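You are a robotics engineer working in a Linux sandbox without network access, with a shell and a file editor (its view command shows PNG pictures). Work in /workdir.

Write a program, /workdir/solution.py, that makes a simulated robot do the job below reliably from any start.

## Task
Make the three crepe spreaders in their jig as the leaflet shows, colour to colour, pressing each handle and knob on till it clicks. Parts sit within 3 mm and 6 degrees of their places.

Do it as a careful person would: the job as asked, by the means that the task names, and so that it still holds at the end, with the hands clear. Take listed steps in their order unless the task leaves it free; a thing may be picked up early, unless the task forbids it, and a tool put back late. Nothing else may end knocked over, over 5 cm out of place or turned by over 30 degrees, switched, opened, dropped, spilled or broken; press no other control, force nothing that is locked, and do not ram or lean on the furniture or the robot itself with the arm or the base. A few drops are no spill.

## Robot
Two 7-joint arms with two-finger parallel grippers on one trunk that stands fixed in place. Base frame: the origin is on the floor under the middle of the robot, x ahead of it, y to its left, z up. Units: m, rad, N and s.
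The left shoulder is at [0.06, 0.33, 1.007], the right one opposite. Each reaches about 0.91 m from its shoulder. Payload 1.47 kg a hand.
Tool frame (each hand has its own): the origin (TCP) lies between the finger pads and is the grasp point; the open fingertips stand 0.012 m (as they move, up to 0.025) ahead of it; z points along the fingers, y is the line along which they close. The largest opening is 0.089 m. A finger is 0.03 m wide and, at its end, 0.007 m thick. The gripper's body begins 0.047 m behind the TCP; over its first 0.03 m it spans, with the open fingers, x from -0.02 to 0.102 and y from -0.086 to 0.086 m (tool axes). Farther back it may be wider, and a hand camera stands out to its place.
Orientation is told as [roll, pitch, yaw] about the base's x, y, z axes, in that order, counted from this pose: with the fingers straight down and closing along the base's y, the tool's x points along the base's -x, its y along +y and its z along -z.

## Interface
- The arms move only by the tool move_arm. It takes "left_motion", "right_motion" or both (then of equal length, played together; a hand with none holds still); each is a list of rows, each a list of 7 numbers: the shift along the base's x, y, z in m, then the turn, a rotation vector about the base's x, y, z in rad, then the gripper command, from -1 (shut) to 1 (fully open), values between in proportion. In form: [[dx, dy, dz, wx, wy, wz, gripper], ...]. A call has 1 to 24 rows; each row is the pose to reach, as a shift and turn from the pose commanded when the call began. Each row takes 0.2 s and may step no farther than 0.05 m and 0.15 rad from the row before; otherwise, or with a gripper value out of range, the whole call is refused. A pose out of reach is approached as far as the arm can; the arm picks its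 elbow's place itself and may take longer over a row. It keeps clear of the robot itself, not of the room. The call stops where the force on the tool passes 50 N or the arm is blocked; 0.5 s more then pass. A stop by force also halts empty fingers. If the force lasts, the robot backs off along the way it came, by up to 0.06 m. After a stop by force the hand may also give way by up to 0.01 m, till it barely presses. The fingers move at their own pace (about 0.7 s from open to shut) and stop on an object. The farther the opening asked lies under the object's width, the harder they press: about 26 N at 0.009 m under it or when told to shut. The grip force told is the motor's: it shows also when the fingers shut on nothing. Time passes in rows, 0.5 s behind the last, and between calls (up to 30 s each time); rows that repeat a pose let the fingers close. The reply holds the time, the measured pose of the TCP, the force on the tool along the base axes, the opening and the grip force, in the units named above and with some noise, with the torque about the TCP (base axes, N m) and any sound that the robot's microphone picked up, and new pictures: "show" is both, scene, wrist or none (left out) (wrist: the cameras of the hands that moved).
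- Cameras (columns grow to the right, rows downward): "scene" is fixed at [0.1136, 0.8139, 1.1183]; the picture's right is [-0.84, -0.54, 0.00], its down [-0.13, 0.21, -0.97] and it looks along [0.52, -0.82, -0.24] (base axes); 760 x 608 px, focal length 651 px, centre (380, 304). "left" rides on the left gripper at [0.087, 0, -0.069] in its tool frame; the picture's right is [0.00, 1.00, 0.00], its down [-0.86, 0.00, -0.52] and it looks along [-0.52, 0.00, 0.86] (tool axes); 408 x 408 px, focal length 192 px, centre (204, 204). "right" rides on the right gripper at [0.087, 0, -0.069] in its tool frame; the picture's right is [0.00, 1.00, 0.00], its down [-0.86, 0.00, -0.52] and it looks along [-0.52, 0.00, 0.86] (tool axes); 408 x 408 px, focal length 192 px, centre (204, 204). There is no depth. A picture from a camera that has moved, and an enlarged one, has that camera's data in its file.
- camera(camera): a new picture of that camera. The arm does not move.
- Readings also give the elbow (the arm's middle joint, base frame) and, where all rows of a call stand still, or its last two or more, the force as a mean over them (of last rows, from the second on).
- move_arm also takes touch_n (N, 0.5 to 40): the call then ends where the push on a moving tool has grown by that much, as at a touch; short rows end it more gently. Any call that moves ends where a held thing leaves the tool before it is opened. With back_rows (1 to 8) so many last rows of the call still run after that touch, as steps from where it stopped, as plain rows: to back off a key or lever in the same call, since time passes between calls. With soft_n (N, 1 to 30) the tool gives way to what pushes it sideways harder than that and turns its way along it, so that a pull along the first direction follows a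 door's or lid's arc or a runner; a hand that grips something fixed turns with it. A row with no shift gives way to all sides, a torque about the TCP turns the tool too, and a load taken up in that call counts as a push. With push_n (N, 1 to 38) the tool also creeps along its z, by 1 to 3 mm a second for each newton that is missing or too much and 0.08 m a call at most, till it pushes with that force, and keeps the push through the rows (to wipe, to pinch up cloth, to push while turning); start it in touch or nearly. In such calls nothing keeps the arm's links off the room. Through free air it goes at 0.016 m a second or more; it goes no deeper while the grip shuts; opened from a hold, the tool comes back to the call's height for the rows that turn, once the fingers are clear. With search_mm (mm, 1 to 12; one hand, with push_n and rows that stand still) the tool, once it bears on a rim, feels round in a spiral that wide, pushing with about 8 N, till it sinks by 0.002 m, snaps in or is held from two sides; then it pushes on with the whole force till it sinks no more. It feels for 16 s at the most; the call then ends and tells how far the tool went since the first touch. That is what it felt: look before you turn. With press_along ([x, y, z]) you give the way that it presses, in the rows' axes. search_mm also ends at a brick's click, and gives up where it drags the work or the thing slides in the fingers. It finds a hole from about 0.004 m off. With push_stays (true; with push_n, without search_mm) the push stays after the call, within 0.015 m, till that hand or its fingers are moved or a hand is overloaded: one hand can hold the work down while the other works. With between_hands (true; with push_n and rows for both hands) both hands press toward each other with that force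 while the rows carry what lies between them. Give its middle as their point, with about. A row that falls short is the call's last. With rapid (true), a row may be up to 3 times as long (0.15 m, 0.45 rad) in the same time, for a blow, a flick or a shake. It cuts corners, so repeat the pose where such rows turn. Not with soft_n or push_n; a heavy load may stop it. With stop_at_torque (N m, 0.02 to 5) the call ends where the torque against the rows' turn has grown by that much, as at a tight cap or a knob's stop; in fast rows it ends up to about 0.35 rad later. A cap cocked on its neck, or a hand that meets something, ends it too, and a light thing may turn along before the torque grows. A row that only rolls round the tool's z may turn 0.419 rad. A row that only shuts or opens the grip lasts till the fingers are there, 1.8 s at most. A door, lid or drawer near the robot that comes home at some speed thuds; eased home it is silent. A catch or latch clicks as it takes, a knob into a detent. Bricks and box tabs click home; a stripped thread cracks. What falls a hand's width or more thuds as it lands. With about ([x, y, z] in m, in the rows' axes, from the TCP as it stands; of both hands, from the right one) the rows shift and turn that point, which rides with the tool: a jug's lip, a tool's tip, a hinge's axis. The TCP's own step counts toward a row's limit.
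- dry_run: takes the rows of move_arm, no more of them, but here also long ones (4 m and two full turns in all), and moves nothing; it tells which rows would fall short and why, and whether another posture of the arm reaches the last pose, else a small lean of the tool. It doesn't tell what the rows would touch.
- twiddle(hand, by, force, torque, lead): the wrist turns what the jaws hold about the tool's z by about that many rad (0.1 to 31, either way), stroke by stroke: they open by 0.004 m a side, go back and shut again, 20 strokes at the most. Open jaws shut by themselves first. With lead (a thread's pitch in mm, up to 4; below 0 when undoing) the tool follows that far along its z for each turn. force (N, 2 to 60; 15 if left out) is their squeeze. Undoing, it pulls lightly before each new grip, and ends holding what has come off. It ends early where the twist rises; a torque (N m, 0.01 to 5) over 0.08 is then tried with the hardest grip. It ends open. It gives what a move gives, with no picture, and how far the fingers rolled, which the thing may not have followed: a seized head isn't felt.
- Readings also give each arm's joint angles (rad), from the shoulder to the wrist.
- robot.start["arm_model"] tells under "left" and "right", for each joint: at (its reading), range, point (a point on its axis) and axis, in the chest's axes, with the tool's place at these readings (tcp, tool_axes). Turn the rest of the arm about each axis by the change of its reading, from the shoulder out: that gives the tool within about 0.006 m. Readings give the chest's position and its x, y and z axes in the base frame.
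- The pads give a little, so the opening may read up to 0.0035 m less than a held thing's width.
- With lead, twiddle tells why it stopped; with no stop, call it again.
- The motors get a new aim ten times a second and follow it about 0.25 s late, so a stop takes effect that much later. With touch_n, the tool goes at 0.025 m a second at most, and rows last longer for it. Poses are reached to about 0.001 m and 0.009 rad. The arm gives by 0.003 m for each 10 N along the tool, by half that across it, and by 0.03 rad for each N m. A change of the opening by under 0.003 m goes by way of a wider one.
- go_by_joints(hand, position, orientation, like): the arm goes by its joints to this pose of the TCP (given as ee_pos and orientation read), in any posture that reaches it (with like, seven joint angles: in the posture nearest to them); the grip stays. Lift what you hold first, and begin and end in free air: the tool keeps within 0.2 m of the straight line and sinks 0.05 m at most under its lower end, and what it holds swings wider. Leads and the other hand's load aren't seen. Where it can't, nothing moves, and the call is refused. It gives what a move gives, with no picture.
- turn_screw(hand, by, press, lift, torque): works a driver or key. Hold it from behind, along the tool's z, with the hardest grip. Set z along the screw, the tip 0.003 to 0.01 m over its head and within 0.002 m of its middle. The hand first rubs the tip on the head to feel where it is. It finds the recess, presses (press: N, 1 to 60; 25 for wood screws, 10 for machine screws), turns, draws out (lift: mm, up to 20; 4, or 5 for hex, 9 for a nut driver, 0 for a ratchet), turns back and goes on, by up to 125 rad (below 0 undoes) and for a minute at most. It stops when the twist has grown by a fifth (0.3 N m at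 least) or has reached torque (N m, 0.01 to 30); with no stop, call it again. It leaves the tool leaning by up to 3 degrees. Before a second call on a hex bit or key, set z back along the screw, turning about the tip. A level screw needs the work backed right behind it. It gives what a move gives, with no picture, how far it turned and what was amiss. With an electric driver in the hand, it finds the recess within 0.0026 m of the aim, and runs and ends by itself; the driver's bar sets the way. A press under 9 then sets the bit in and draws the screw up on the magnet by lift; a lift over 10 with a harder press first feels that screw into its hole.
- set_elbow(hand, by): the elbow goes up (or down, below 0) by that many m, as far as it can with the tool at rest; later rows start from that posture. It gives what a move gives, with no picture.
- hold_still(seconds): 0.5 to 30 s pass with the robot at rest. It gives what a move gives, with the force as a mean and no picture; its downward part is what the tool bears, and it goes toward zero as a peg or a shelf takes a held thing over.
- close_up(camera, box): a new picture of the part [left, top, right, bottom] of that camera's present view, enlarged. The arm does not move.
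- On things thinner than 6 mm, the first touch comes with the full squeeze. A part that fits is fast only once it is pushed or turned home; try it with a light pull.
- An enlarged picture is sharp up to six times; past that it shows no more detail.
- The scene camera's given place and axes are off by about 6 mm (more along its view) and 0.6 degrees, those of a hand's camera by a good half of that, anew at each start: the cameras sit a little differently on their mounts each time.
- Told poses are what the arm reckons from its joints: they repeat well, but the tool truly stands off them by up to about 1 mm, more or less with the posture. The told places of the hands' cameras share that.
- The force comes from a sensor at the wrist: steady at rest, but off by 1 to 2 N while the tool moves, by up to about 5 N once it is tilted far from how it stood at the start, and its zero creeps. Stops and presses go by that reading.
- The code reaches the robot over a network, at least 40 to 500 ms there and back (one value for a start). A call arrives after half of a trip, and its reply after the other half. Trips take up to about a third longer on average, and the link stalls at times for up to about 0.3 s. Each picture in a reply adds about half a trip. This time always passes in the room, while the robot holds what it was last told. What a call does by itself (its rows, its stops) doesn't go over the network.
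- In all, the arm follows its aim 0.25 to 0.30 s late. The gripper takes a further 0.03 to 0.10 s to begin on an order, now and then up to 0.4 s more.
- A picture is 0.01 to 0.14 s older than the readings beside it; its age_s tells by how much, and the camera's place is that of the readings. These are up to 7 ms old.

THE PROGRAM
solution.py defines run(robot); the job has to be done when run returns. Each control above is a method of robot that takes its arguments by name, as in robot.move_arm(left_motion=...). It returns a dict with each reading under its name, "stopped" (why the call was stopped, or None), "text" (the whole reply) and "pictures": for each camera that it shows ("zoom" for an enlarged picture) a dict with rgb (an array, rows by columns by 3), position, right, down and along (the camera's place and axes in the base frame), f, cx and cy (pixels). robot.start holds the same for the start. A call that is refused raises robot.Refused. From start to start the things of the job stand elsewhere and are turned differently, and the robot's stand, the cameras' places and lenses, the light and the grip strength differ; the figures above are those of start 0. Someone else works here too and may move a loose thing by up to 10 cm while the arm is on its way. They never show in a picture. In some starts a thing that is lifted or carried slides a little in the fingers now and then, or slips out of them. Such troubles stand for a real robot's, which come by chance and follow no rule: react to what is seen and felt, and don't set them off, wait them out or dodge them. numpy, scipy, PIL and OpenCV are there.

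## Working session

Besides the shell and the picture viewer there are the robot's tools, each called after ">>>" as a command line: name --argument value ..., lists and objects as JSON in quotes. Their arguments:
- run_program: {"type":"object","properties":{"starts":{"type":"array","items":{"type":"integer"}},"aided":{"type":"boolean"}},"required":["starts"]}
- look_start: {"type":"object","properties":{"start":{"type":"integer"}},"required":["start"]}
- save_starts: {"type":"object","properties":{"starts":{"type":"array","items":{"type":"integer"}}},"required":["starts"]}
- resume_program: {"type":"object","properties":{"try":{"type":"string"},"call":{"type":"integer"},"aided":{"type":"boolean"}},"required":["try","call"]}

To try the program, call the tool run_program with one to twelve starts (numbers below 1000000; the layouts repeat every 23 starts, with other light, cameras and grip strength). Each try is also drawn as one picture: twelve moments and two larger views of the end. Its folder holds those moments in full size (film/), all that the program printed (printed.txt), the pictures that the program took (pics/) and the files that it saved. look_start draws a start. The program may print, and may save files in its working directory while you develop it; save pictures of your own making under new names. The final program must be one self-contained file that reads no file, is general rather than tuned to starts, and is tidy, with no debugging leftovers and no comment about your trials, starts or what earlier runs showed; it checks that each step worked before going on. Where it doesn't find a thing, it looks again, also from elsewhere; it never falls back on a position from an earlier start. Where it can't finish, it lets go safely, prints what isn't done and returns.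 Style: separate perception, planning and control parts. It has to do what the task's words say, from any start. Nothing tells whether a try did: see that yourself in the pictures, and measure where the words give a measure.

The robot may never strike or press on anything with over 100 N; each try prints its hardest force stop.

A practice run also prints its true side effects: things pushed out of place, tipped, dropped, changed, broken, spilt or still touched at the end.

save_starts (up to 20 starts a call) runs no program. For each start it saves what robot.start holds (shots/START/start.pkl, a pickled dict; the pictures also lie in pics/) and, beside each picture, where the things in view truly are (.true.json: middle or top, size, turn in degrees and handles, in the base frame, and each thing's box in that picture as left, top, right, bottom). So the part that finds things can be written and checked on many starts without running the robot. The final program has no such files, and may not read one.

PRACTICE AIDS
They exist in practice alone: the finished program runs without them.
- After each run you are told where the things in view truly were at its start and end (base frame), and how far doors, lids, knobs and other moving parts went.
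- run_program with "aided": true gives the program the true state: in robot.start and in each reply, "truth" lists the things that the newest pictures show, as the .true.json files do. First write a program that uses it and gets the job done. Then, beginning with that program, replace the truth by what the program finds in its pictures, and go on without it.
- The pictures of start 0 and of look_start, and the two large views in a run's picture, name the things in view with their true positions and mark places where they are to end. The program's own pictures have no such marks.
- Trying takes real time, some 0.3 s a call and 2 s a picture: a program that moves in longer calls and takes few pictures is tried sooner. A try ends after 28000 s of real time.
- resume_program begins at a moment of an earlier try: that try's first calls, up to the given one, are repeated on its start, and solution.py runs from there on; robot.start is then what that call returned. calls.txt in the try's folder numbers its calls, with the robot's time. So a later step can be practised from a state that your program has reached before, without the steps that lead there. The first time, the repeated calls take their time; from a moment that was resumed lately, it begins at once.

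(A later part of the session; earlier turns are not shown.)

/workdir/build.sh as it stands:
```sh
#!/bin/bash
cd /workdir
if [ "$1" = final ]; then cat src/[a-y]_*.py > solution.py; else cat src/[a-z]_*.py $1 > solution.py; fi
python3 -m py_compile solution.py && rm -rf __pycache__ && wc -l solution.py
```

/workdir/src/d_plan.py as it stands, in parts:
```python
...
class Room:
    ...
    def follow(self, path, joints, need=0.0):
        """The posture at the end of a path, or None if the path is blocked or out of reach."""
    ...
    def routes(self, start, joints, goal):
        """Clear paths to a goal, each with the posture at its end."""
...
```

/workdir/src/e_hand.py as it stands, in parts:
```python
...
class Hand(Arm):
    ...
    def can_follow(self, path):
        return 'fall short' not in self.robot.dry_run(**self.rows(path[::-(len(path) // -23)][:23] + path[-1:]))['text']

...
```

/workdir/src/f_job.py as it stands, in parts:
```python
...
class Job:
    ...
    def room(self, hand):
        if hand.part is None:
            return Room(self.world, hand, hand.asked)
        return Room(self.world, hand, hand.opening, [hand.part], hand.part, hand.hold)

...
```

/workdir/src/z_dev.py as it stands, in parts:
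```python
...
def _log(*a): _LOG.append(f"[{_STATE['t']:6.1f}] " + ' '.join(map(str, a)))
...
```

```bash
cd /workdir && cat src/c_percept.py
```

```text
# ======================================================================================
# Perception
# ======================================================================================

Edges = namedtuple('Edges', 'view points normals pixels found paint scale')
Fit = namedtuple('Fit', 'pose support count painted coloured error')
Sighting = namedtuple('Sighting', 'pose view')

# Spreads (three shifts, three turns) that hold a fit near its first guess.
RESTING = (0.02, 0.02, 0.0005, 0.003, 0.003, 0.06)
STANDING = (0.02, 0.02, 0.0005, 0.01, 0.01, 0.3)
LOOSE = (0.02, 0.02, 0.01, 0.3, 0.3, 0.3)
TUMBLED = (0.01, 0.01, 0.01, 0.4, 0.4, 0.4)
SEATED = (0.004, 0.004, 0.004, 0.05, 0.05, 0.05)
HELD = (0.002, 0.001, 0.002, 0.008, 0.03, 0.008)

COARSE = (0.007, 0.004, 0.002, 0.001)
CLOSE_BY = 6000  # pixels per metre


def chroma(rgb):
    """How red, green and blue a colour is, whatever its brightness; then how wooden."""
    r, g, b = np.moveaxis(np.log(rgb + 8.0), -1, 0)
    red = r - g - 0.7 * np.maximum(g - b, 0) - np.maximum(b - g, 0)
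    wood = ramp(r - b, 0.08, 0.25) * ramp(r - g, -0.08, 0.0) * (1 - ramp(red, 0.25, 0.45))
    return np.stack([red, g - np.maximum(r, b), b - np.maximum(r, g), wood], -1).astype(np.float32)


FAINT = np.array([0.10, 0.05, -0.12])
VIVID = np.array([0.45, 0.32, 0.20])


def sample(image, pixels):
    """Values of an image at pixel positions, given as an array of n x m x 2."""
    pixels = np.clip(pixels, -5, 5000).astype(np.float32)
    return np.concatenate([cv2.remap(image, pixels[k:k + 30000], None, cv2.INTER_LINEAR,
                                     borderMode=cv2.BORDER_REPLICATE) for k in range(0, len(pixels), 30000)])


class Lens:
    """How a hand's camera truly sits on its mount: a shift and a turn in the camera's axes."""

    def __init__(self):
        self.error = np.zeros(6)


class View:
    """A picture from a hand's camera, with the pose and opening of that hand."""

    def __init__(self, picture, lens, tool, opening):
        self.rgb = np.asarray(picture['rgb'], np.float32)
        self.size = np.array(self.rgb.shape[1::-1])
        axes = np.column_stack([picture['right'], picture['down'], picture['along']])
        self.told = pose(picture['position'], turn(turn_vector(axes)))
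        self.focal = picture['f']
        self.centre = np.array([picture['cx'], picture['cy']]) - 0.5
        self.lens, self.tool = lens, tool
        self.gripper = placed(tool, gripper_boxes(opening))
        self.soft = cv2.GaussianBlur(self.rgb, (0, 0), 0.7)
        self.chroma = chroma(self.soft)

    @property
    def pose(self):
        return self.told @ pose(self.lens.error[:3], turn(self.lens.error[3:]))

    def project(self, points):
        """Pixels and depths of points."""
        local = carry(inverse(self.pose), points)
        depth = np.maximum(local[..., 2], 0.005)
        return local[..., :2] / depth[..., None] * self.focal + self.centre, depth

    def rays(self, pixels):
        flat = (np.asarray(pixels, float) - self.centre) / self.focal
        return unit(np.concatenate([flat, np.ones_like(flat[..., :1])], -1)) @ self.pose[:3, :3].T

    def within(self, pixels, border=2):
        return ((pixels >= border) & (pixels <= self.size - 1 - border)).all(-1)

    def sees(self, points, boxes):
        pixels, depth = self.project(points)
        return self.within(pixels) & (depth > 0.02) & ~Boxes(self.gripper + boxes).hide(self.pose[:3, 3], points)

    def patches(self, paint):
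        """Middles of the patches of one colour: vivid ones, their thickest places, and faint spots on wood."""
        level = self.chroma[..., paint]
        wooden = cv2.blur(self.chroma[..., WOOD], (9, 9)) > 0.35
        spots = (level > FAINT[paint]) & (level - cv2.blur(level, (11, 11)) > 0.12) & wooden
        vivid = (level > VIVID[paint]).astype(np.uint8)
        depth = cv2.distanceTransform(cv2.morphologyEx(vivid, cv2.MORPH_CLOSE, np.ones((3, 3))), cv2.DIST_L2, 5)
        thickest = (depth > 4) & (depth >= cv2.dilate(depth, np.ones((11, 11))))
        found = []
        for mask, least in ((vivid, 6), (thickest, 1), (spots, 3)):
            _, _, stats, middles = cv2.connectedComponentsWithStats(mask.astype(np.uint8))
            for k in 1 + np.argsort(-stats[1:, 4])[:25]:
                if stats[k, 4] >= least and all(np.hypot(*(middles[k] - other)) > 2 for other in found):
                    found.append(middles[k])
        return np.array(found).reshape(-1, 2)


# ---- Fitting a shape's outline to the pictures ---------------------------------------

def outline(shape, at, view):
    """Points of the shape's rim and rings in a view: outward picture normals, paint, and which are rim."""
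    hulls = []
    for corners, paint in shape.pieces:
        pixels, depth = view.project(carry(at, corners))
        order = cv2.convexHull(pixels.astype(np.float32), returnPoints=False)[:, 0]
        a, b = order, np.roll(order, -1)
        side = pixels[b] - pixels[a]
        normal = unit(side[:, ::-1] * (1, -1))
        normal *= np.sign(np.sum(normal * (pixels[a] - pixels[a].mean(0))))
        ends = np.cumsum(np.linalg.norm(side, axis=1)) + 1e-9
        count = int(np.clip(ends[-1] / 3, 18, 160))
        marks = (np.arange(count) + 0.5) * ends[-1] / count
        k = np.searchsorted(ends, marks)
        share = 1 - (ends[k] - marks) / (np.linalg.norm(side[k], axis=1) + 1e-9)
        share = share * depth[a[k]] / (share * depth[a[k]] + (1 - share) * depth[b[k]])
        points = corners[a[k]] + share[:, None] * (corners[b[k]] - corners[a[k]])
        hulls.append((points, normal[k], np.full(count, paint), normal, np.sum(normal * pixels[a], 1)))
    points, normals, paints = (np.concatenate([hull[k] for hull in hulls]) for k in range(3))
    beyond = view.project(carry(at, points))[0] + 1.5 * normals
    free = ~np.any([(beyond @ normal.T < limit).all(1) for *_, normal, limit in hulls], 0)
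    if shape.band:
        paints[(points[:, 2] > shape.band[0]) & (points[:, 2] < shape.band[1])] = shape.band[2]
    groups = [(points[free], normals[free], paints[free], free[free])]
    eye = carry(inverse(at), view.pose[:3, 3])
    for ring in shape.rings:
        here, along, inside = (view.project(carry(at, ring.points + 1e-4 * way))[0]
                               for way in (0, ring.tangent, ring.inward))
        normal = unit((along - here)[:, ::-1] * (1, -1))
        normal *= -np.sign(np.sum(normal * (inside - here), 1))[:, None]
        shown = np.sum(unit(eye - ring.points) * ring.facing, 1) > 0.25
        groups.append((ring.points[shown], normal[shown], np.full(shown.sum(), ring.paint), ~shown[shown]))
    return tuple(np.concatenate(column) for column in zip(*groups))


def trace(shape, at, view, reach, blockers):
    """Look across the expected outline, as far as reach, for the edges in the picture."""
    points, normals, paint, on_rim = outline(shape, at, view)
    pixels, depth = view.project(carry(at, points))
    shown = view.within(pixels, 4) & (depth > 0.02) & ~blockers.hide(view.pose[:3, 3], carry(at, points))
    if not shown.any():
        return None
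    points, normals, paint, pixels = points[shown], normals[shown], paint[shown], pixels[shown]
    scale = view.focal / depth[shown]
    span = np.clip(reach * scale, 1.5, 40)
    steps = np.arange(-np.ceil(span.max()) - 3, np.ceil(span.max()) + 3.1, 0.5)
    line = pixels[:, None] + steps[None, :, None] * normals[:, None]
    aside = (normals[:, ::-1] * (0.8, -0.8))[:, None]
    colours = sum(sample(view.rgb, line + k * aside) for k in (-1, 0, 1)) / 3
    slope = np.zeros(colours.shape[:2])
    slope[:, 1:-1] = np.linalg.norm(colours[:, 2:] - colours[:, :-2], axis=-1)
    inner, outer, offsets = colours[:, :-8], colours[:, 8:], steps[4:-4]
    rows, column = np.arange(len(points)), np.minimum(paint, WOOD)
    level_in, level_out = chroma(inner)[rows, :, column], chroma(outer)[rows, :, column]
    light_in, light_out = inner.sum(-1) + 30, outer.sum(-1) + 30
    contrast = np.abs(inner - outer).sum(-1) / (light_in + light_out)
    faint = FAINT[np.minimum(paint, BLUE)][:, None]
    gate = np.select(
        [paint[:, None] == WOOD, paint[:, None] == DARK],
        [level_in * ramp(contrast, 0.025, 0.07), ramp(light_out / light_in, 1.1, 1.4)],
        ramp(level_in - level_out, 0.08, 0.25) * ramp(level_in, faint - 0.1, faint + 0.1))
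    glare = ramp(inner.min(-1), 130, 180) * ramp(light_in / light_out, 1.1, 1.3)
    gate = np.maximum(gate, glare * on_rim[shown, None])
    if shape.glossy and scale.min() > CLOSE_BY:
        gate = np.maximum(gate, 0.8 * ramp(contrast, 0.02, 0.08))
    near = np.exp(-0.7 * (offsets / span[:, None]) ** 2) * (np.abs(offsets) <= span[:, None])
    peak = (slope[:, 4:-4] >= slope[:, 3:-5]) & (slope[:, 4:-4] >= slope[:, 5:-3])
    merit = np.sqrt(slope[:, 4:-4]) * gate * near * peak * (gate > 0.4)
    best = merit.argmax(1)
    window = best[:, None] + np.arange(2, 7)
    weights = slope[rows[:, None], window] ** 3 + 1e-9
    offset = (steps[window] * weights).sum(1) / weights.sum(1)
    return Edges(view, points, normals, pixels + offset[:, None] * normals, merit[rows, best] > 0.8, paint, scale)


def misfit(edges, at):
    """How many pixels each outline point lies outside the edge that was found for it."""
    return np.sum((edges.view.project(carry(at, edges.points))[0] - edges.pixels) * edges.normals, 1)


def fit(shape, guess, views, spread, boxes=(), reaches=COARSE, axes=np.eye(3), pivot=(0, 0, 0)):
    """The pose near a guess at which the shape's outline lies best on the pictures' edges.

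    spread tells how far the pivot may shift along, and the shape turn about, the given axes.
    The fit tells what was found of the outline (support, count) and of its coloured stretches
    (painted, coloured), each as a share and as a number of points, and a mean error from 0 to 1.
    """
    blockers = [Boxes(view.gripper + list(boxes)) for view in views]
    basis = np.kron(np.eye(2), axes)
    stiffness = basis @ np.diag(1 / np.square(spread)) @ basis.T
    at = guess.copy()
    for reach in reaches:
        traced = [trace(shape, at, view, reach, hidden) for view, hidden in zip(views, blockers)]
        traced = [edges for edges in traced if edges]
        if not traced:
            return Fit(guess, 0.0, 0, 0.0, 0, 1.0)
        for _ in range(3):
            centre = carry(at, pivot)
            strayed = np.r_[centre - carry(guess, pivot), turn_vector(at[:3, :3] @ guess[:3, :3].T)]
            hessian, pull = stiffness.copy(), stiffness @ strayed
            for edges in traced:
                camera, points = edges.view.pose, carry(at, edges.points)
                local = carry(inverse(camera), points)
                slant = -np.sum(edges.normals * local[:, :2], 1) / local[:, 2]
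                push = np.column_stack([edges.normals, slant]) @ camera[:3, :3].T * edges.scale[:, None]
                jacobian = np.hstack([push, np.cross(points - centre, push)])
                error = misfit(edges, at)
                noise = 0.8 + 0.0003 * edges.scale
                weight = edges.found / noise ** 2 / (1 + (error / (0.3 + 0.25 * reach * edges.scale)) ** 2)
                hessian += jacobian.T @ (jacobian * weight[:, None])
                pull += jacobian.T @ (weight * error)
            step = -np.linalg.solve(hessian, pull)
            at = pose(centre + step[:3], turn(step[3:])) @ pose(-centre) @ at
    off = np.concatenate([np.where(e.found, np.abs(misfit(e, at)) / (0.6 + 0.0005 * e.scale), 1) for e in traced])
    good, painted = off < 1, np.concatenate([e.paint < WOOD for e in traced])
    coloured = good[painted].sum()
    return Fit(at, good.mean(), good.sum(), (coloured + 2 * (good.mean() - 0.15)) / (painted.sum() + 2), coloured,
               np.minimum(off, 1).mean())


def calibrate(lens, views, jig, boxes):
    """Find how a camera sits on its mount from several views of the jig; gives the jig's pose."""
    at = jig.pose
    for reach in (0.008, 0.004, 0.002, 0.001):
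        traced = [trace(jig.shape, at, view, reach, Boxes(view.gripper + boxes)) for view in views]
        traced = [edges for edges in traced if edges]

        def errors(values, start=at):
            lens.error = values[:6]
            moved = start @ pose((*values[6:8], 0), turn(Z * values[8]))
            prior = values / np.repeat((0.004, 0.008, 0.05), 3)
            return np.concatenate([(misfit(e, moved) / e.scale)[e.found] / 0.001 for e in traced] + [prior])

        values = least_squares(errors, np.r_[lens.error, 0, 0, 0], loss='soft_l1', f_scale=0.3, x_scale=0.001).x
        lens.error = values[:6]
        at = at @ pose((*values[6:8], 0), turn(Z * values[8]))
    return at


# ---- Finding things ------------------------------------------------------------------

def likeness(probes, poses, view):
    """A quick score, 0 to 1, for each of many poses: do the probes fall on the right paint?"""
    paint = probes[:, 4].astype(int)
    points = np.einsum('nij,kj->nki', poses[:, :3, :3], probes[:, :3]) + poses[:, None, :3, 3]
    pixels, depth = view.project(points)
    level = sample(view.chroma, pixels)[:, np.arange(len(paint)), paint]
    column = np.minimum(paint, BLUE)
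    score = np.where(paint == WOOD, level, ramp(level, FAINT[column] - 0.1, VIVID[column]))
    rod = probes[:, 3] > 0
    if rod.any():
        along = unit(pixels[:, rod][:, -1] - pixels[:, rod][:, 0])
        across = (along[:, ::-1] * (1, -1))[:, None]
        radius = (probes[rod, 3] * view.focal / depth[:, rod])[..., None]
        contrast = 0
        for side in (-1, 1):
            inner, outer = (sample(view.soft, pixels[:, rod] + side * across * reach)
                            for reach in (0.55 * radius, 1.3 * radius + 1))
            contrast += ramp(np.abs(inner - outer).sum(-1) / (inner + outer + 20).sum(-1), 0.02, 0.15)
        score[:, rod] *= 0.3 + 0.35 * contrast
    return np.where(view.within(pixels), score, 0.2).mean(1)


def distinct(poses, scores, points, apart, count):
    """The best poses that put the given points at clearly different places."""
    places = np.einsum('nij,kj->nki', poses[:, :3, :3], points) + poses[:, None, :3, 3]
    scores, chosen = scores.copy(), []
    while len(chosen) < count and scores.max(initial=0) > 0.3:
        k = scores.argmax()
        chosen.append(poses[k])
        scores[np.linalg.norm(places - places[k], axis=-1).max(1) < apart] = 0
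    return chosen


def on_patches(shape, view, attitudes):
    """Poses that put one of the shape's anchors on a patch of its colour.

    attitudes are poses with the rotations and heights to try.
    """
    eye, poses = view.pose[:3, 3], [attitudes[:0]]
    rays = {paint: view.rays(view.patches(paint)) for paint in {paint for _, paint in shape.anchors}}
    for anchor, paint in shape.anchors:
        offset = attitudes[:, :3, :3] @ anchor
        drop = attitudes[:, 2, 3] + offset[:, 2] - eye[2]
        for ray in rays[paint][rays[paint][:, 2] < -0.2]:
            moved = attitudes.copy()
            moved[:, :3, 3] = eye + ray * (drop / ray[2])[:, None] - offset
            poses.append(moved[drop < -0.02])
    return np.concatenate(poses)


def on_wood(bar, view, world):
    """Poses of a bar that lies level, dots down, with its middle where the view shows wood."""
    low, high = world.bench()
    grid = np.stack(np.meshgrid(*map(np.arange, low, high, (0.008, 0.008)), [0]), -1).reshape(-1, 3)
    poses = []
    for height in (0, BOARD, 0.03):
        attitudes = headings(48, bar.lying(turn(X * np.pi), TABLE + height))[:24]
        middles = grid + carry(attitudes[0], bar.middle)
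        wooden = sample(view.chroma, view.project(middles)[0][None])[0, :, WOOD] > 0.5
        places = grid[wooden & view.sees(middles, [])]
        poses.append(np.tile(attitudes, (len(places), 1, 1)))
        poses[-1][:, :3, 3] += np.repeat(places, len(attitudes), 0)
    return np.concatenate(poses)


def guesses(thing, probes, view, poses, world, count):
    """The likeliest of many poses, leaving out those that are hidden, off the bench or inside other things."""
    scores = likeness(probes, poses, view) if len(poses) else np.zeros(0)
    best = np.argsort(-scores)[:3000]
    poses, scores = poses[best], scores[best]
    if thing in world.parts and len(poses):
        middles, anchors = (poses[:, :3, :3] @ point + poses[:, :3, 3]
                            for point in (thing.middle, thing.shape.anchors[0][0]))
        low, high = world.bench()
        scores *= ((middles[:, :2] > low) & (middles[:, :2] < high)).all(1)
        scores *= Boxes(world.boxes(without=[thing, world.base_of(thing)])).distance(middles) > 0.35 * thing.width
        scores *= view.sees(anchors + thing.width / 2 * unit(view.pose[:3, 3] - anchors), world.boxes(without=[thing]))
    return distinct(poses, scores, probes[:, :3], 0.012, count)


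def convincing(found):
    """Whether enough of a shape was found. Glare may wash out some of its colour if the rest fits well."""
    return found.count >= 12 and (min(found.support, found.painted) > 0.55 or found.support + found.painted > 1.25)


def merit(found):
    return (found.support + found.painted + 0.3 * ramp(found.coloured, 0, 8)) * found.count / (found.count + 10)


def best_of(fits):
    return max(filter(convincing, fits), key=merit, default=None)


def fits_by_colour(thing, view, attitudes, spread, world, count):
    """The convincing fits of a thing to the patches of its colour in a view."""
    starts = guesses(thing, thing.shape.probes, view, on_patches(thing.shape, view, attitudes), world, count)
    boxes = world.boxes(without=[thing])
    return list(filter(convincing, (fit(thing.shape, start, [view], spread, boxes, pivot=thing.middle)
                                    for start in starts)))


def headings(count, attitude):
    return np.array([pose(rotation=turn(Z * 2 * np.pi * k / count)) @ attitude for k in range(count)])


def find_upright(thing, views, world):
    """Find a thing the right way up, on the table or in the stand."""
    height, count, spread = {
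        'jig': (0, 120, RESTING), 'bar': (BAR_HEIGHT, 180, RESTING),
        'handle': (STAND_TOP, 1, STANDING), 'knob': (0, 1, RESTING)}[thing.kind]
    attitudes = headings(count, pose(Z * (TABLE + height)))
    singles = [found for view in views for found in fits_by_colour(thing, view, attitudes, spread, world, 4)]
    singles = sorted(singles, key=merit, reverse=True)[:4]
    joint = best_of(fit(thing.shape, found.pose, views, spread, world.boxes(without=[thing]), pivot=thing.middle)
                    for found in singles)
    return joint or best_of(found for found in singles if found.support > 0.8 and found.count > 60)


def fallen_attitudes(part):
    """Rotations and heights in which a dropped part may lie: on the table, the board or other parts."""
    if part.kind == 'handle':
        leans = [turn(Y * (np.pi / 2 - rise)) for rise in (-0.3, -0.15, 0, 0.15, 0.3, 0.5, 0.8, 1.1, 1.35, 1.57)]
    elif part.kind == 'bar':
        leans = [turn(Y * rise) @ turn(X * roll) for rise in (-0.16, 0, 0.16) for roll in (0, -1.57, 1.57)]
    else:
        leans = [np.eye(3)]
    return np.concatenate([headings(1 if part.kind == 'knob' else 90, part.lying(lean, TABLE + height))
                           for lean, height in product(leans, (0, BOARD, 0.03))])


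def is_scenery(bar, at, view, world):
    """Whether a bar's fit has only caught other wood: a known thing, or a strip of the jig's darker board."""
    eye, boxes = view.pose[:3, 3], world.boxes(without=[bar])
    spine = carry(at, bar.middle + np.outer(np.linspace(-0.45, 0.45, 12), X * BAR_LENGTH[bar.colour]))
    rays = unit(spine + Z * BAR_HEIGHT / 2 - eye)
    on_table = eye + rays * ((TABLE - eye[2]) / rays[:, 2:])
    if Boxes(world.boxes(without=[bar, world.jig])).hide(eye, on_table).mean() > 0.6:
        return True
    board = carry(world.jig.pose, [(*np.multiply(shares, BOARD_HALF), BOARD + 0.001)
                                   for shares in product(np.linspace(-0.95, 0.95, 24), repeat=2)])
    aside = np.linalg.norm(unit(board - eye)[:, None] - rays, axis=-1).min(1) * np.linalg.norm(spine[6] - eye)
    board = board[(aside < 0.03) & view.sees(board, boxes + placed(at, bar.shape.boxes))]
    if len(board) < 8:
        return False
    own, beside = (np.median(sample(view.soft, view.project(points)[0][None]).sum(-1)) for points in (on_table, board))
    return own < 1.33 * beside


def find_anyhow(part, view, world):
    """Find a part however it lies. A knob is taken for a ball; a bar needn't show its dots."""
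    attitudes = np.concatenate([fallen_attitudes(part), world.seat(part)[None]])
    fits = fits_by_colour(part, view, attitudes, LOOSE, world, 10 if part.kind == 'knob' else 6)
    if part.kind != 'bar':
        return best_of(fits)
    boxes = world.boxes(without=[part])
    spine = np.array([(x, 0, -BAR_HEIGHT / 2, 0.0125, WOOD)
                      for x in np.linspace(-1, 1, 8) * (BAR_LENGTH[part.colour] / 2 - 0.006)])
    fits += [fit(part.shape, start, [view], LOOSE, boxes, pivot=part.middle)
             for start in guesses(part, spine, view, on_wood(part, view, world), world, 12)]
    fits = [found for found in fits
            if convincing(found) and found.count > 40 and not is_scenery(part, found.pose, view, world)]
    found = min(fits, key=lambda found: found.error, default=None)
    return found and best_of(fit(part.shape, found.pose @ roll, [view], LOOSE, boxes, pivot=part.middle)
                             for roll in part.rolls())


def lacks_hole(at, view):
    """Whether a knob's base would face the camera, and yet no hole shows in it."""
    hole, face = (sample(view.soft, view.project(carry(at, spokes(12) * radius))[0][None]).sum(-1)
                  for radius in (0.002, 0.0075))
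    return angle_between(view.pose[:3, 3] - at[:3, 3], -at[:3, 2]) < 0.9 and hole.min() > 0.7 * np.median(face)


def fit_turned_knob(knob, at, views, boxes):
    """The best fit of a knob about a pose, whichever way its axis points."""
    axes = [axis for axis in product((-1, 0, 1), repeat=3) if any(axis)]
    starts = [knob.turned(at, turn(Z * heading_of(axis)) @ turn(Y * angle_between(Z, np.array(axis)))) for axis in axes]
    fits = [fit(knob.shape, start, views, TUMBLED, boxes, COARSE[1:], pivot=knob.middle) for start in starts]
    return min(fits, key=lambda found: found.error + 0.3 * any(lacks_hole(found.pose, view) for view in views))


def fit_sightings(part, sightings, world):
    """The pose of a part that agrees with sightings from several sides, or None."""
    views, boxes = [sighting.view for sighting in sightings], world.boxes(without=[part])
    if part.kind != 'knob':
        rolls = part.rolls() if part.kind == 'bar' else [np.eye(4)]
        found = best_of(fit(part.shape, sighting.pose @ roll, views, LOOSE, boxes, pivot=part.middle)
                        for sighting in sightings for roll in rolls)
        return found and found.pose
    found = fit_turned_knob(part, sightings[-1].pose, views, boxes)
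    if not convincing(found):
        return None
    return part.turned(found.pose, np.eye(3)) if is_upright(found.pose) else found.pose


def find_held(part, views, guess, boxes):
    """A part between the fingers: where it is expected, or slid and pivoted between the pads."""
    tool, half = views[0].tool, part.shape.boxes[0][1]
    pad = carry(tool, 0.012 * Z)

    def fit_from(start, reaches=COARSE):
        return fit(part.shape, start, views, HELD, boxes, reaches, tool[:3, :3], carry(inverse(start), pad))

    unmoved = min(fit_from(guess), fit_from(guess, COARSE[2:]), key=lambda found: found.error)
    if part.kind == 'knob':
        turned = unmoved if unmoved.error < 0.2 else fit_turned_knob(part, unmoved.pose, views, boxes)
        return best_of([turned if turned.error < min(unmoved.error - 0.1, 0.25) else unmoved])
    along = guess[:3, half.argmax()]
    across = np.cross(along, tool[:3, 1])
    poses = np.array([pose(pad, turn(tool[:3, 1] * angle)) @ shifted(guess, along * slide + across * aside - pad)
                      for angle, slide, aside in product(np.arange(-1.2, 1.21, 0.06),
                                                         np.arange(-1, 1.01, 0.05) * half.max(), (-0.008, 0, 0.008))])
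    others = distinct(poses, likeness(part.shape.probes, poses, views[0]), part.shape.probes[:, :3], 0.008, 3)
    others += [shifted(guess, along * slide) for slide in np.arange(-0.04, 0.021, 0.005)]
    moved = max(map(fit_from, others), key=merit)
    return best_of([moved if merit(moved) > merit(unmoved) + 0.12 else unmoved])


def find_again(thing, views, world):
    """A loose thing close to where it is thought to be, or None."""
    return best_of([fit(thing.shape, thing.pose, views, RESTING, world.boxes(without=[thing]), pivot=thing.middle)])


def find_base(part, views, world):
    """The thing that a part goes on, measured anew about the part's seat, or None. It needn't show its colour."""
    base = world.base_of(part)
    seat = carry(inverse(base.pose), world.seat(part)[:3, 3])
    lean = 0.012 if part.kind == 'knob' else 0.003
    spread = (0.003, 0.003, 0.0005, lean, lean, 0.02)
    found = fit(base.shape, base.pose, views, spread, world.boxes(without=[base]), pivot=seat)
    return found if found.support > 0.6 and found.count >= 12 else None


def is_seated(part, views, world):
    """Whether the views show a part in its place."""
    seat = world.seat(part)
    found = fit(part.shape, seat, views, SEATED, world.boxes(without=[part]), pivot=part.middle)
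    return convincing(found) and found.coloured > 3 and part.apart(seat, found.pose) < 0.004


def find_leaflet(views):
    """The leaflet's pose from its pale edges against the table, or None."""
    up, half = turn(Y * LEAFLET_LEAN) @ Z, LEAFLET_WIDTH / 2
    inner = [Y * y + 0.008 * up for y in np.linspace(0.01 - half, half - 0.01, 14)]
    outer = [Y * y - 0.01 * X for y in np.linspace(0.01 - half, half - 0.01, 14)]
    for side, height in product((-1, 1), (0.01, 0.03, 0.05, 0.07)):
        inner.append(Y * side * (half - 0.008) + height * up)
        outer.append(Y * side * (half + 0.01) + height * up)

    def score(x, y, yaw):
        places = np.stack(np.meshgrid(x, y, [TABLE]), -1).reshape(-1, 1, 3)
        total, seen = 0, 3
        for view in views:
            a, b = (view.project(places + np.array(points) @ turn(Z * yaw).T)[0] for points in (inner, outer))
            paper, table = np.log(sample(view.soft, a) + 8), np.log(sample(view.soft, b) + 8)
            pale = 1 - ramp(np.ptp(paper, axis=-1), 0.3, 0.45)
            shown = view.within(a) & view.within(b)
            total = total + (shown * pale * np.clip(paper[..., 0] - table[..., 0], -0.1, 0.4) / 0.4).sum(1)
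            seen = seen + shown.sum(1)
        k = np.argmax(total / seen)
        return (total / seen)[k], *places[k, 0, :2], yaw

    _, x, y, yaw = max(score(np.arange(0.68, 1.0, 0.008), np.arange(-0.5, 0.65, 0.015), yaw)
                       for yaw in np.arange(-0.45, 0.46, 0.045))
    near = np.arange(-0.016, 0.017, 0.002)
    best, x, y, yaw = max(score(x + near, y + near, yaw + more) for more in np.arange(-0.04, 0.041, 0.01))
    return pose((x, y, TABLE), turn(Z * yaw)) if best > 0.5 else None
```

```bash
cd /workdir && cat src/b_shapes.py
```

```text
# ======================================================================================
# Shapes
#
# A part's z points up when it is assembled, and its origin is where it meets the part
# below: the middle of a bar's top, a handle's lower shoulder, a knob's base.
# ======================================================================================

RED, GREEN, BLUE, WOOD, DARK = range(5)
COLOURS = {RED: 'red', GREEN: 'green', BLUE: 'blue'}

TABLE = 0.74
BENCH_HALF = (0.4, 0.6)
BOARD = 0.012
BOARD_HALF = (0.115, 0.135)
CRADLE_TOP = 0.026
SLOT = {RED: 0.085, GREEN: 0.0, BLUE: -0.085}
STAND_HALF = (0.08, 0.03)
STAND_TOP = 0.022
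LEAFLET_WIDTH, LEAFLET_HEIGHT, LEAFLET_LEAN = 0.427, 0.295, 0.43

BAR_WIDTH, BAR_HEIGHT = 0.022, 0.020
BAR_LENGTH = {RED: 0.12, GREEN: 0.15, BLUE: 0.18}
HOLE_RADIUS = {RED: 0.0041, GREEN: 0.0051, BLUE: 0.0061}
DOT_RADIUS, DOT_INSET = 0.0055, 0.014

HANDLE_LENGTH = {RED: 0.12, GREEN: 0.14, BLUE: 0.16}
HANDLE_RADIUS = {RED: 0.0065, GREEN: 0.0075, BLUE: 0.0085}
TENON, PEG = 0.012, 0.010
BAND = (0.034, 0.018)

KNOB_PROFILE = ((0.0, 0.0094), (0.003, 0.0115), (0.009, 0.013), (0.019, 0.013),
                (0.024, 0.0114), (0.0275, 0.0079), (0.029, 0.0036))
KNOB_RADIUS, KNOB_HEIGHT, KNOB_MIDDLE = 0.013, 0.029, 0.0145

FULL_OPENING = 0.0888
CAMERA_MOUNT = np.array([0.087, 0, -0.069])

Ring = namedtuple('Ring', 'points tangent inward facing paint')


class Shape:
    """What is known of a thing before it is seen, in its own frame.

    pieces   convex point sets with their paint; together they give the outline
    rings    painted or drilled circles on the surface
    band     (low z, high z, paint) of a stretch of the outline with another paint
    anchors  (point, paint): the middles of its patches of colour
    probes   (x, y, z, radius, paint): points for a quick test of a guessed pose
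    boxes    the room it takes as an obstacle
    balls    (x, y, z, radius): the room it takes when it is carried
    glossy   whether its rim, seen from close by, mirrors the room and shows no colour of its own
    """

    def __init__(self, pieces=(), rings=(), band=None, anchors=(), probes=(), boxes=(), balls=(), glossy=False):
        self.pieces, self.rings, self.band, self.glossy = list(pieces), list(rings), band, glossy
        self.anchors = [(np.array(point, float), paint) for point, paint in anchors]
        self.probes = np.array(probes, float).reshape(-1, 5)
        self.boxes = list(boxes)
        self.balls = np.array(balls, float).reshape(-1, 4)


def spokes(count):
    angles = np.arange(count) * 2 * np.pi / count
    return np.column_stack([np.cos(angles), np.sin(angles), np.zeros(count)])


def lathe(profile):
    return np.vstack([spokes(48) * radius + Z * z for z, radius in profile])


def flat_ring(centre, radius, paint, facing=Z):
    out = spokes(24)
    return Ring(out * radius + centre, np.cross(Z, out), -out, np.tile(facing, (24, 1)), paint)


def round_ring(z, radius, inward, paint):
    out = spokes(48)
    return Ring(out * radius + Z * z, np.cross(Z, out), np.tile(inward, (48, 1)), out, paint)


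def bar_shape(colour):
    half = np.array([BAR_LENGTH[colour], BAR_WIDTH, BAR_HEIGHT]) / 2
    middle, edge = -Z * half[2], 0.002
    ball = unit(np.array([d for d in product((0, 1, 2), repeat=3) if any(d)], float))
    body = np.vstack([(half - edge + edge * ball) * signs for signs in product((-1, 1), repeat=3)])
    dots = [X * side * (half[0] - DOT_INSET) for side in (-1, 1)]
    spine = np.linspace(0.014, half[0] - 0.026, 4)
    return Shape(
        pieces=[(body + middle, WOOD)],
        rings=[flat_ring(dot, DOT_RADIUS, colour) for dot in dots]
        + [flat_ring(-0.0015 * Z, HOLE_RADIUS[colour], DARK)],
        anchors=[(dots[1], colour)],
        probes=[(*dot, 0, colour) for dot in dots for _ in range(4)]
        + [(side * x, 0, -0.006, 0.012, WOOD) for x in spine for side in (-1, 1)],
        boxes=[(pose(middle), half)],
        balls=[(x, y, z, 0.005) for x in np.linspace(0.004 - half[0], half[0] - 0.004, 19)
               for y in (-0.0065, 0.0065) for z in (-0.015, -0.005)])


def handle_shape(colour):
    length, radius = HANDLE_LENGTH[colour], HANDLE_RADIUS[colour]
    tenon, peg = radius - 0.0027, radius - 0.0035
    low, high = length - BAND[0], length - BAND[1]
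    spine = [*np.linspace(0.005, low - 0.008, 10), length - 0.011, length - 0.005]
    return Shape(
        pieces=[(lathe([(0, radius), (length, radius)]), WOOD),
                (lathe([(-TENON, tenon - 0.001), (0.0015 - TENON, tenon), (0, tenon)]), WOOD),
                (lathe([(length, peg), (length + PEG - 0.0015, peg), (length + PEG, peg - 0.001)]), WOOD)],
        rings=[round_ring(low, radius, Z, colour), round_ring(high, radius, -Z, colour)],
        band=(low, high, colour),
        anchors=[(Z * (low + high) / 2, colour)],
        probes=[(0, 0, z, radius, WOOD) for z in spine]
        + [(0, 0, z, 0, colour) for z in np.linspace(low + 0.004, high - 0.004, 3)],
        boxes=[box((-radius, -radius, -TENON), (radius, radius, length + PEG))],
        balls=[(0, 0, z, radius) for z in np.linspace(radius, length + PEG - radius, 16)]
        + [(0, 0, tenon - TENON, tenon)])


def knob_shape(colour):
    return Shape(
        pieces=[(lathe(KNOB_PROFILE), colour)],
        anchors=[(Z * KNOB_MIDDLE, colour)],
        probes=[(*(0.008 * spoke + Z * KNOB_MIDDLE), 0, colour) for spoke in spokes(8)],
        boxes=[box((-0.012, -0.012, 0), (0.012, 0.012, KNOB_HEIGHT))],
        balls=[(0, 0, z, KNOB_RADIUS) for z in (KNOB_RADIUS, KNOB_HEIGHT - KNOB_RADIUS)],
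        glossy=True)


def jig_shape():
    """A board with a U-shaped cradle for each end of each bar; origin on the table, x along the bars."""
    pieces, anchors, probes = [], [], []
    boxes = [box((-BOARD_HALF[0], -BOARD_HALF[1], 0), (*BOARD_HALF, BOARD))]
    width, side_wall, end_wall, depth, chamfer = 0.0187, 0.007, 0.0087, 0.0293, 0.0025

    def section(wall):
        return [(0, BOARD), (0, CRADLE_TOP), (wall - chamfer, CRADLE_TOP),
                (wall, CRADLE_TOP - chamfer), (wall, BOARD)]

    for colour, end in product(COLOURS, (-1, 1)):
        x, y = BAR_LENGTH[colour] / 2 + 0.0093, SLOT[colour]
        walls = [[(end * (x - d), y + side * width, z) for side in (-1, 1) for d, z in section(end_wall)]]
        walls += [[(end * (x - e), y + side * (width - d), z)
                   for e in (end_wall, depth) for d, z in section(side_wall)] for side in (-1, 1)]
        for wall in map(np.array, walls):
            pieces.append((wall, colour))
            boxes.append(box(wall.min(0), wall.max(0)))
            probes.append((*wall.mean(0), 0, colour))
        anchors.append(((end * (x - 0.012), y, 0.021), colour))
    return Shape(pieces=pieces, anchors=anchors, probes=probes, boxes=boxes)


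def leaflet_shape():
    """A card that leans back along x; origin in the middle of its lower edge."""
    face = pose(rotation=turn(Y * LEAFLET_LEAN))
    card = box((-0.002, -LEAFLET_WIDTH / 2, 0), (0.03, LEAFLET_WIDTH / 2, LEAFLET_HEIGHT))
    foot = box((0.02, -LEAFLET_WIDTH / 2, 0), (0.16, LEAFLET_WIDTH / 2, 0.03))
    return Shape(boxes=placed(face, [card]) + [foot])


def stand_shape():
    return Shape(boxes=[box((-STAND_HALF[0], -STAND_HALF[1], 0), (*STAND_HALF, STAND_TOP))])


def fingertip(opening):
    """How far the fingertips stand ahead of the TCP."""
    return float(np.interp(opening, (0, 0.022, 0.044, 0.066, 0.089), (0.0245, 0.0245, 0.023, 0.019, 0.012)))


def gripper_boxes(opening):
    """The parts of a gripper that its own camera sees, in the tool frame."""
    inner, tip = opening / 2 - 0.0007, fingertip(opening)
    boxes = [box((-0.026, -0.052, -0.09), (0.029, 0.052, -0.046))]
    for side in (-1, 1):
        boxes.append(box((-0.016, side * inner, tip - 0.04), (0.016, side * (inner + 0.013), tip + 0.001)))
        boxes.append(box((-0.013, side * (inner + 0.002), -0.05), (0.013, side * (inner + 0.05), tip - 0.034)))
    return boxes


def gripper_balls(opening):
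    """Balls that fill a gripper, in the tool frame: those of the fingers, and all others."""
    inner, tip = opening / 2, fingertip(opening)
    knuckle = 0.052 + 0.42 * opening
    fingers, body = [], []
    for side in (-1, 1):
        fingers += [(x, side * (inner + 0.0035), tip - z, 0.0035)
                    for x in np.linspace(-0.0115, 0.0115, 5) for z in (0.0035, 0.01, 0.018, 0.027, 0.036)]
        fingers += [(x, side * (inner + y), tip - 0.001, 0.001) for x in (-0.014, 0.014) for y in (0.001, 0.006)]
        fingers += [(x, side * (inner + 0.008), tip - z, 0.005) for x in (-0.004, 0.004) for z in (0.012, 0.022, 0.032)]
        body += [(0, side * y, z, 0.01) for y, z in np.linspace(
            (inner + 0.012, tip - 0.043), (knuckle - 0.01, tip - 0.072), 4)]
    body += [(0, y, -0.07, 0.026) for y in (-0.028, -0.01, 0.01, 0.028)]
    body += [(x, y, -0.057, 0.011) for x in (-0.015, 0.015) for y in (-0.04, -0.02, 0, 0.02, 0.04)]
    body += [(0, y, z, 0.036) for y in (-0.016, 0.016) for z in (-0.095, -0.125)]
    body += [(0, 0, -0.165, 0.045), (0, 0.045, -0.165, 0.014), (0, -0.045, -0.165, 0.014), (0, 0, -0.205, 0.046)]
    body += [(-0.05, y, z, 0.016) for y in (-0.009, 0.009) for z in (-0.09, -0.11)]
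    body += [(0.092, 0, -0.08, 0.023), (0.07, 0, -0.098, 0.01), (0.05, 0, -0.112, 0.01)]
    return np.array(fingers), np.array(body)


class Thing:
    """A thing on the table, and where it was last seen (None if that isn't known)."""

    def __init__(self, kind, shape, colour=None):
        self.kind, self.shape, self.colour = kind, shape, colour
        self.pose = None
        self.last_seen = np.array([0.6, 0.0, TABLE])
        self.fitted = self.clicked = False

    def __str__(self):
        return self.kind if self.colour is None else f'{COLOURS[self.colour]} {self.kind}'

    @property
    def middle(self):
        """The middle of the thing in its own frame."""
        return self.shape.boxes[0][0][:3, 3]

    @property
    def width(self):
        return {'bar': BAR_WIDTH, 'handle': 2 * HANDLE_RADIUS[self.colour], 'knob': 2 * KNOB_RADIUS}[self.kind]

    def turned(self, at, rotation):
        """The pose with the thing's middle where it is at another, and the given rotation."""
        return pose(carry(at, self.middle), rotation) @ pose(-self.middle)

    def lying(self, rotation, height):
        """The pose in which the thing, so turned, rests at a height with its middle over the origin."""
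        frame = self.turned(pose(-self.middle), rotation)
        lowest = (carry(frame, self.shape.balls[:, :3])[:, 2] - self.shape.balls[:, 3]).min()
        return shifted(frame, Z * (height - lowest))

    def rolls(self):
        """The quarter turns of a bar about its length."""
        return [self.turned(np.eye(4), turn(X * k * np.pi / 2)) for k in range(4)]

    def apart(self, a, b):
        """How far the thing's ends move between two poses, not counting turns that leave it the same."""
        half = self.shape.boxes[0][1]
        ends = self.middle + np.outer((-1, 1), np.eye(3)[half.argmax()] * half.max())
        orders = (ends, ends[::-1]) if self.kind == 'bar' else (ends,)
        moved = min(np.linalg.norm(carry(a, ends) - carry(b, order), axis=1).max() for order in orders)
        return max(moved, np.linalg.norm(a[:3, 2] - b[:3, 2]) * half.min())


class World:
    def __init__(self):
        self.jig = Thing('jig', jig_shape())
        self.leaflet = Thing('leaflet', leaflet_shape())
        self.stand = Thing('stand', stand_shape())
        self.bars = {c: Thing('bar', bar_shape(c), c) for c in COLOURS}
        self.handles = {c: Thing('handle', handle_shape(c), c) for c in COLOURS}
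        self.knobs = {c: Thing('knob', knob_shape(c), c) for c in COLOURS}
        self.parts = [*self.bars.values(), *self.handles.values(), *self.knobs.values()]

    def boxes(self, without=()):
        return [item for thing in (self.jig, self.leaflet, self.stand, *self.parts)
                if thing.pose is not None and thing not in without
                for item in placed(thing.pose, thing.shape.boxes)]

    def place_stand(self):
        """Notes the stand under the three handles, while they still make a row in it."""
        if all(handle.pose is not None for handle in self.handles.values()):
            feet = sorted((handle.pose[:2, 3] for handle in self.handles.values()), key=lambda foot: foot[1])
            self.stand.pose = pose((*np.mean(feet, 0), TABLE), turn(Z * heading_of(feet[-1] - feet[0])))

    def bench(self):
        """The low and high corners of the bench's top; the jig is screwed to its middle."""
        middle = self.jig.pose[:2, 3]
        return middle - BENCH_HALF, middle + BENCH_HALF

    def walls(self):
        """The walls along the bench's right and far sides."""
        (_, right), (far, _) = self.bench()
        return [box((-1, right - 1, 0), (2, right, 2)), box((far, -2, 0), (far + 1, 2, 2))]

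    def base_of(self, part):
        """The thing that a part is fitted to."""
        return {'bar': self.jig, 'handle': self.bars[part.colour], 'knob': self.handles[part.colour]}[part.kind]

    def seat(self, part):
        """Where a part belongs, given where the thing below it is."""
        offset = {'bar': (0, SLOT[part.colour], BOARD + BAR_HEIGHT), 'handle': (0, 0, 0),
                  'knob': (0, 0, HANDLE_LENGTH[part.colour])}[part.kind]
        return self.base_of(part).pose @ pose(offset)
```

```bash
cd /workdir && cat > dev/drop.py <<'EOF'

# ---- DEV ONLY: let go of parts at random, to practise recovering them ----
_P = {'bar': 0.35, 'handle': 0.3, 'knob': 0.3}
_seen = set(); _rng = []
_travel = Job.travel
def _tr(self, hand, goal):
    part = hand.part
    if not _rng: _rng.append(np.random.default_rng(int(np.asarray(self.robot.start['pictures']['left']['rgb'], np.int64).sum())))
    rng = _rng[0]
    if part is not None and part not in _seen:
        _seen.add(part)
        if rng.random() < _P[part.kind]:
            for path, _ in islice(self.room(hand).routes(hand.tool, hand.joints, goal), 4):
                if hand.can_follow(list(path)):
                    k = int(rng.integers(0, len(path)))
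                    if not hand.follow(path[:k + 1]): return False
                    _log('DROP', part, k, len(path), hand.tool[:3, 3]); _print(f"[{_STATE['t']:.0f}] (let go of {part})")
                    hand.asked = part.width + 0.016
                    hand.follow([hand.tool] * 3)
                    hand.asked = 0
                    hand.follow([hand.tool] * 3)
                    return False
    return _travel(self, hand, goal)
Job.travel = _tr
EOF
./build.sh dev/drop.py
```

```text
2087 solution.py
```

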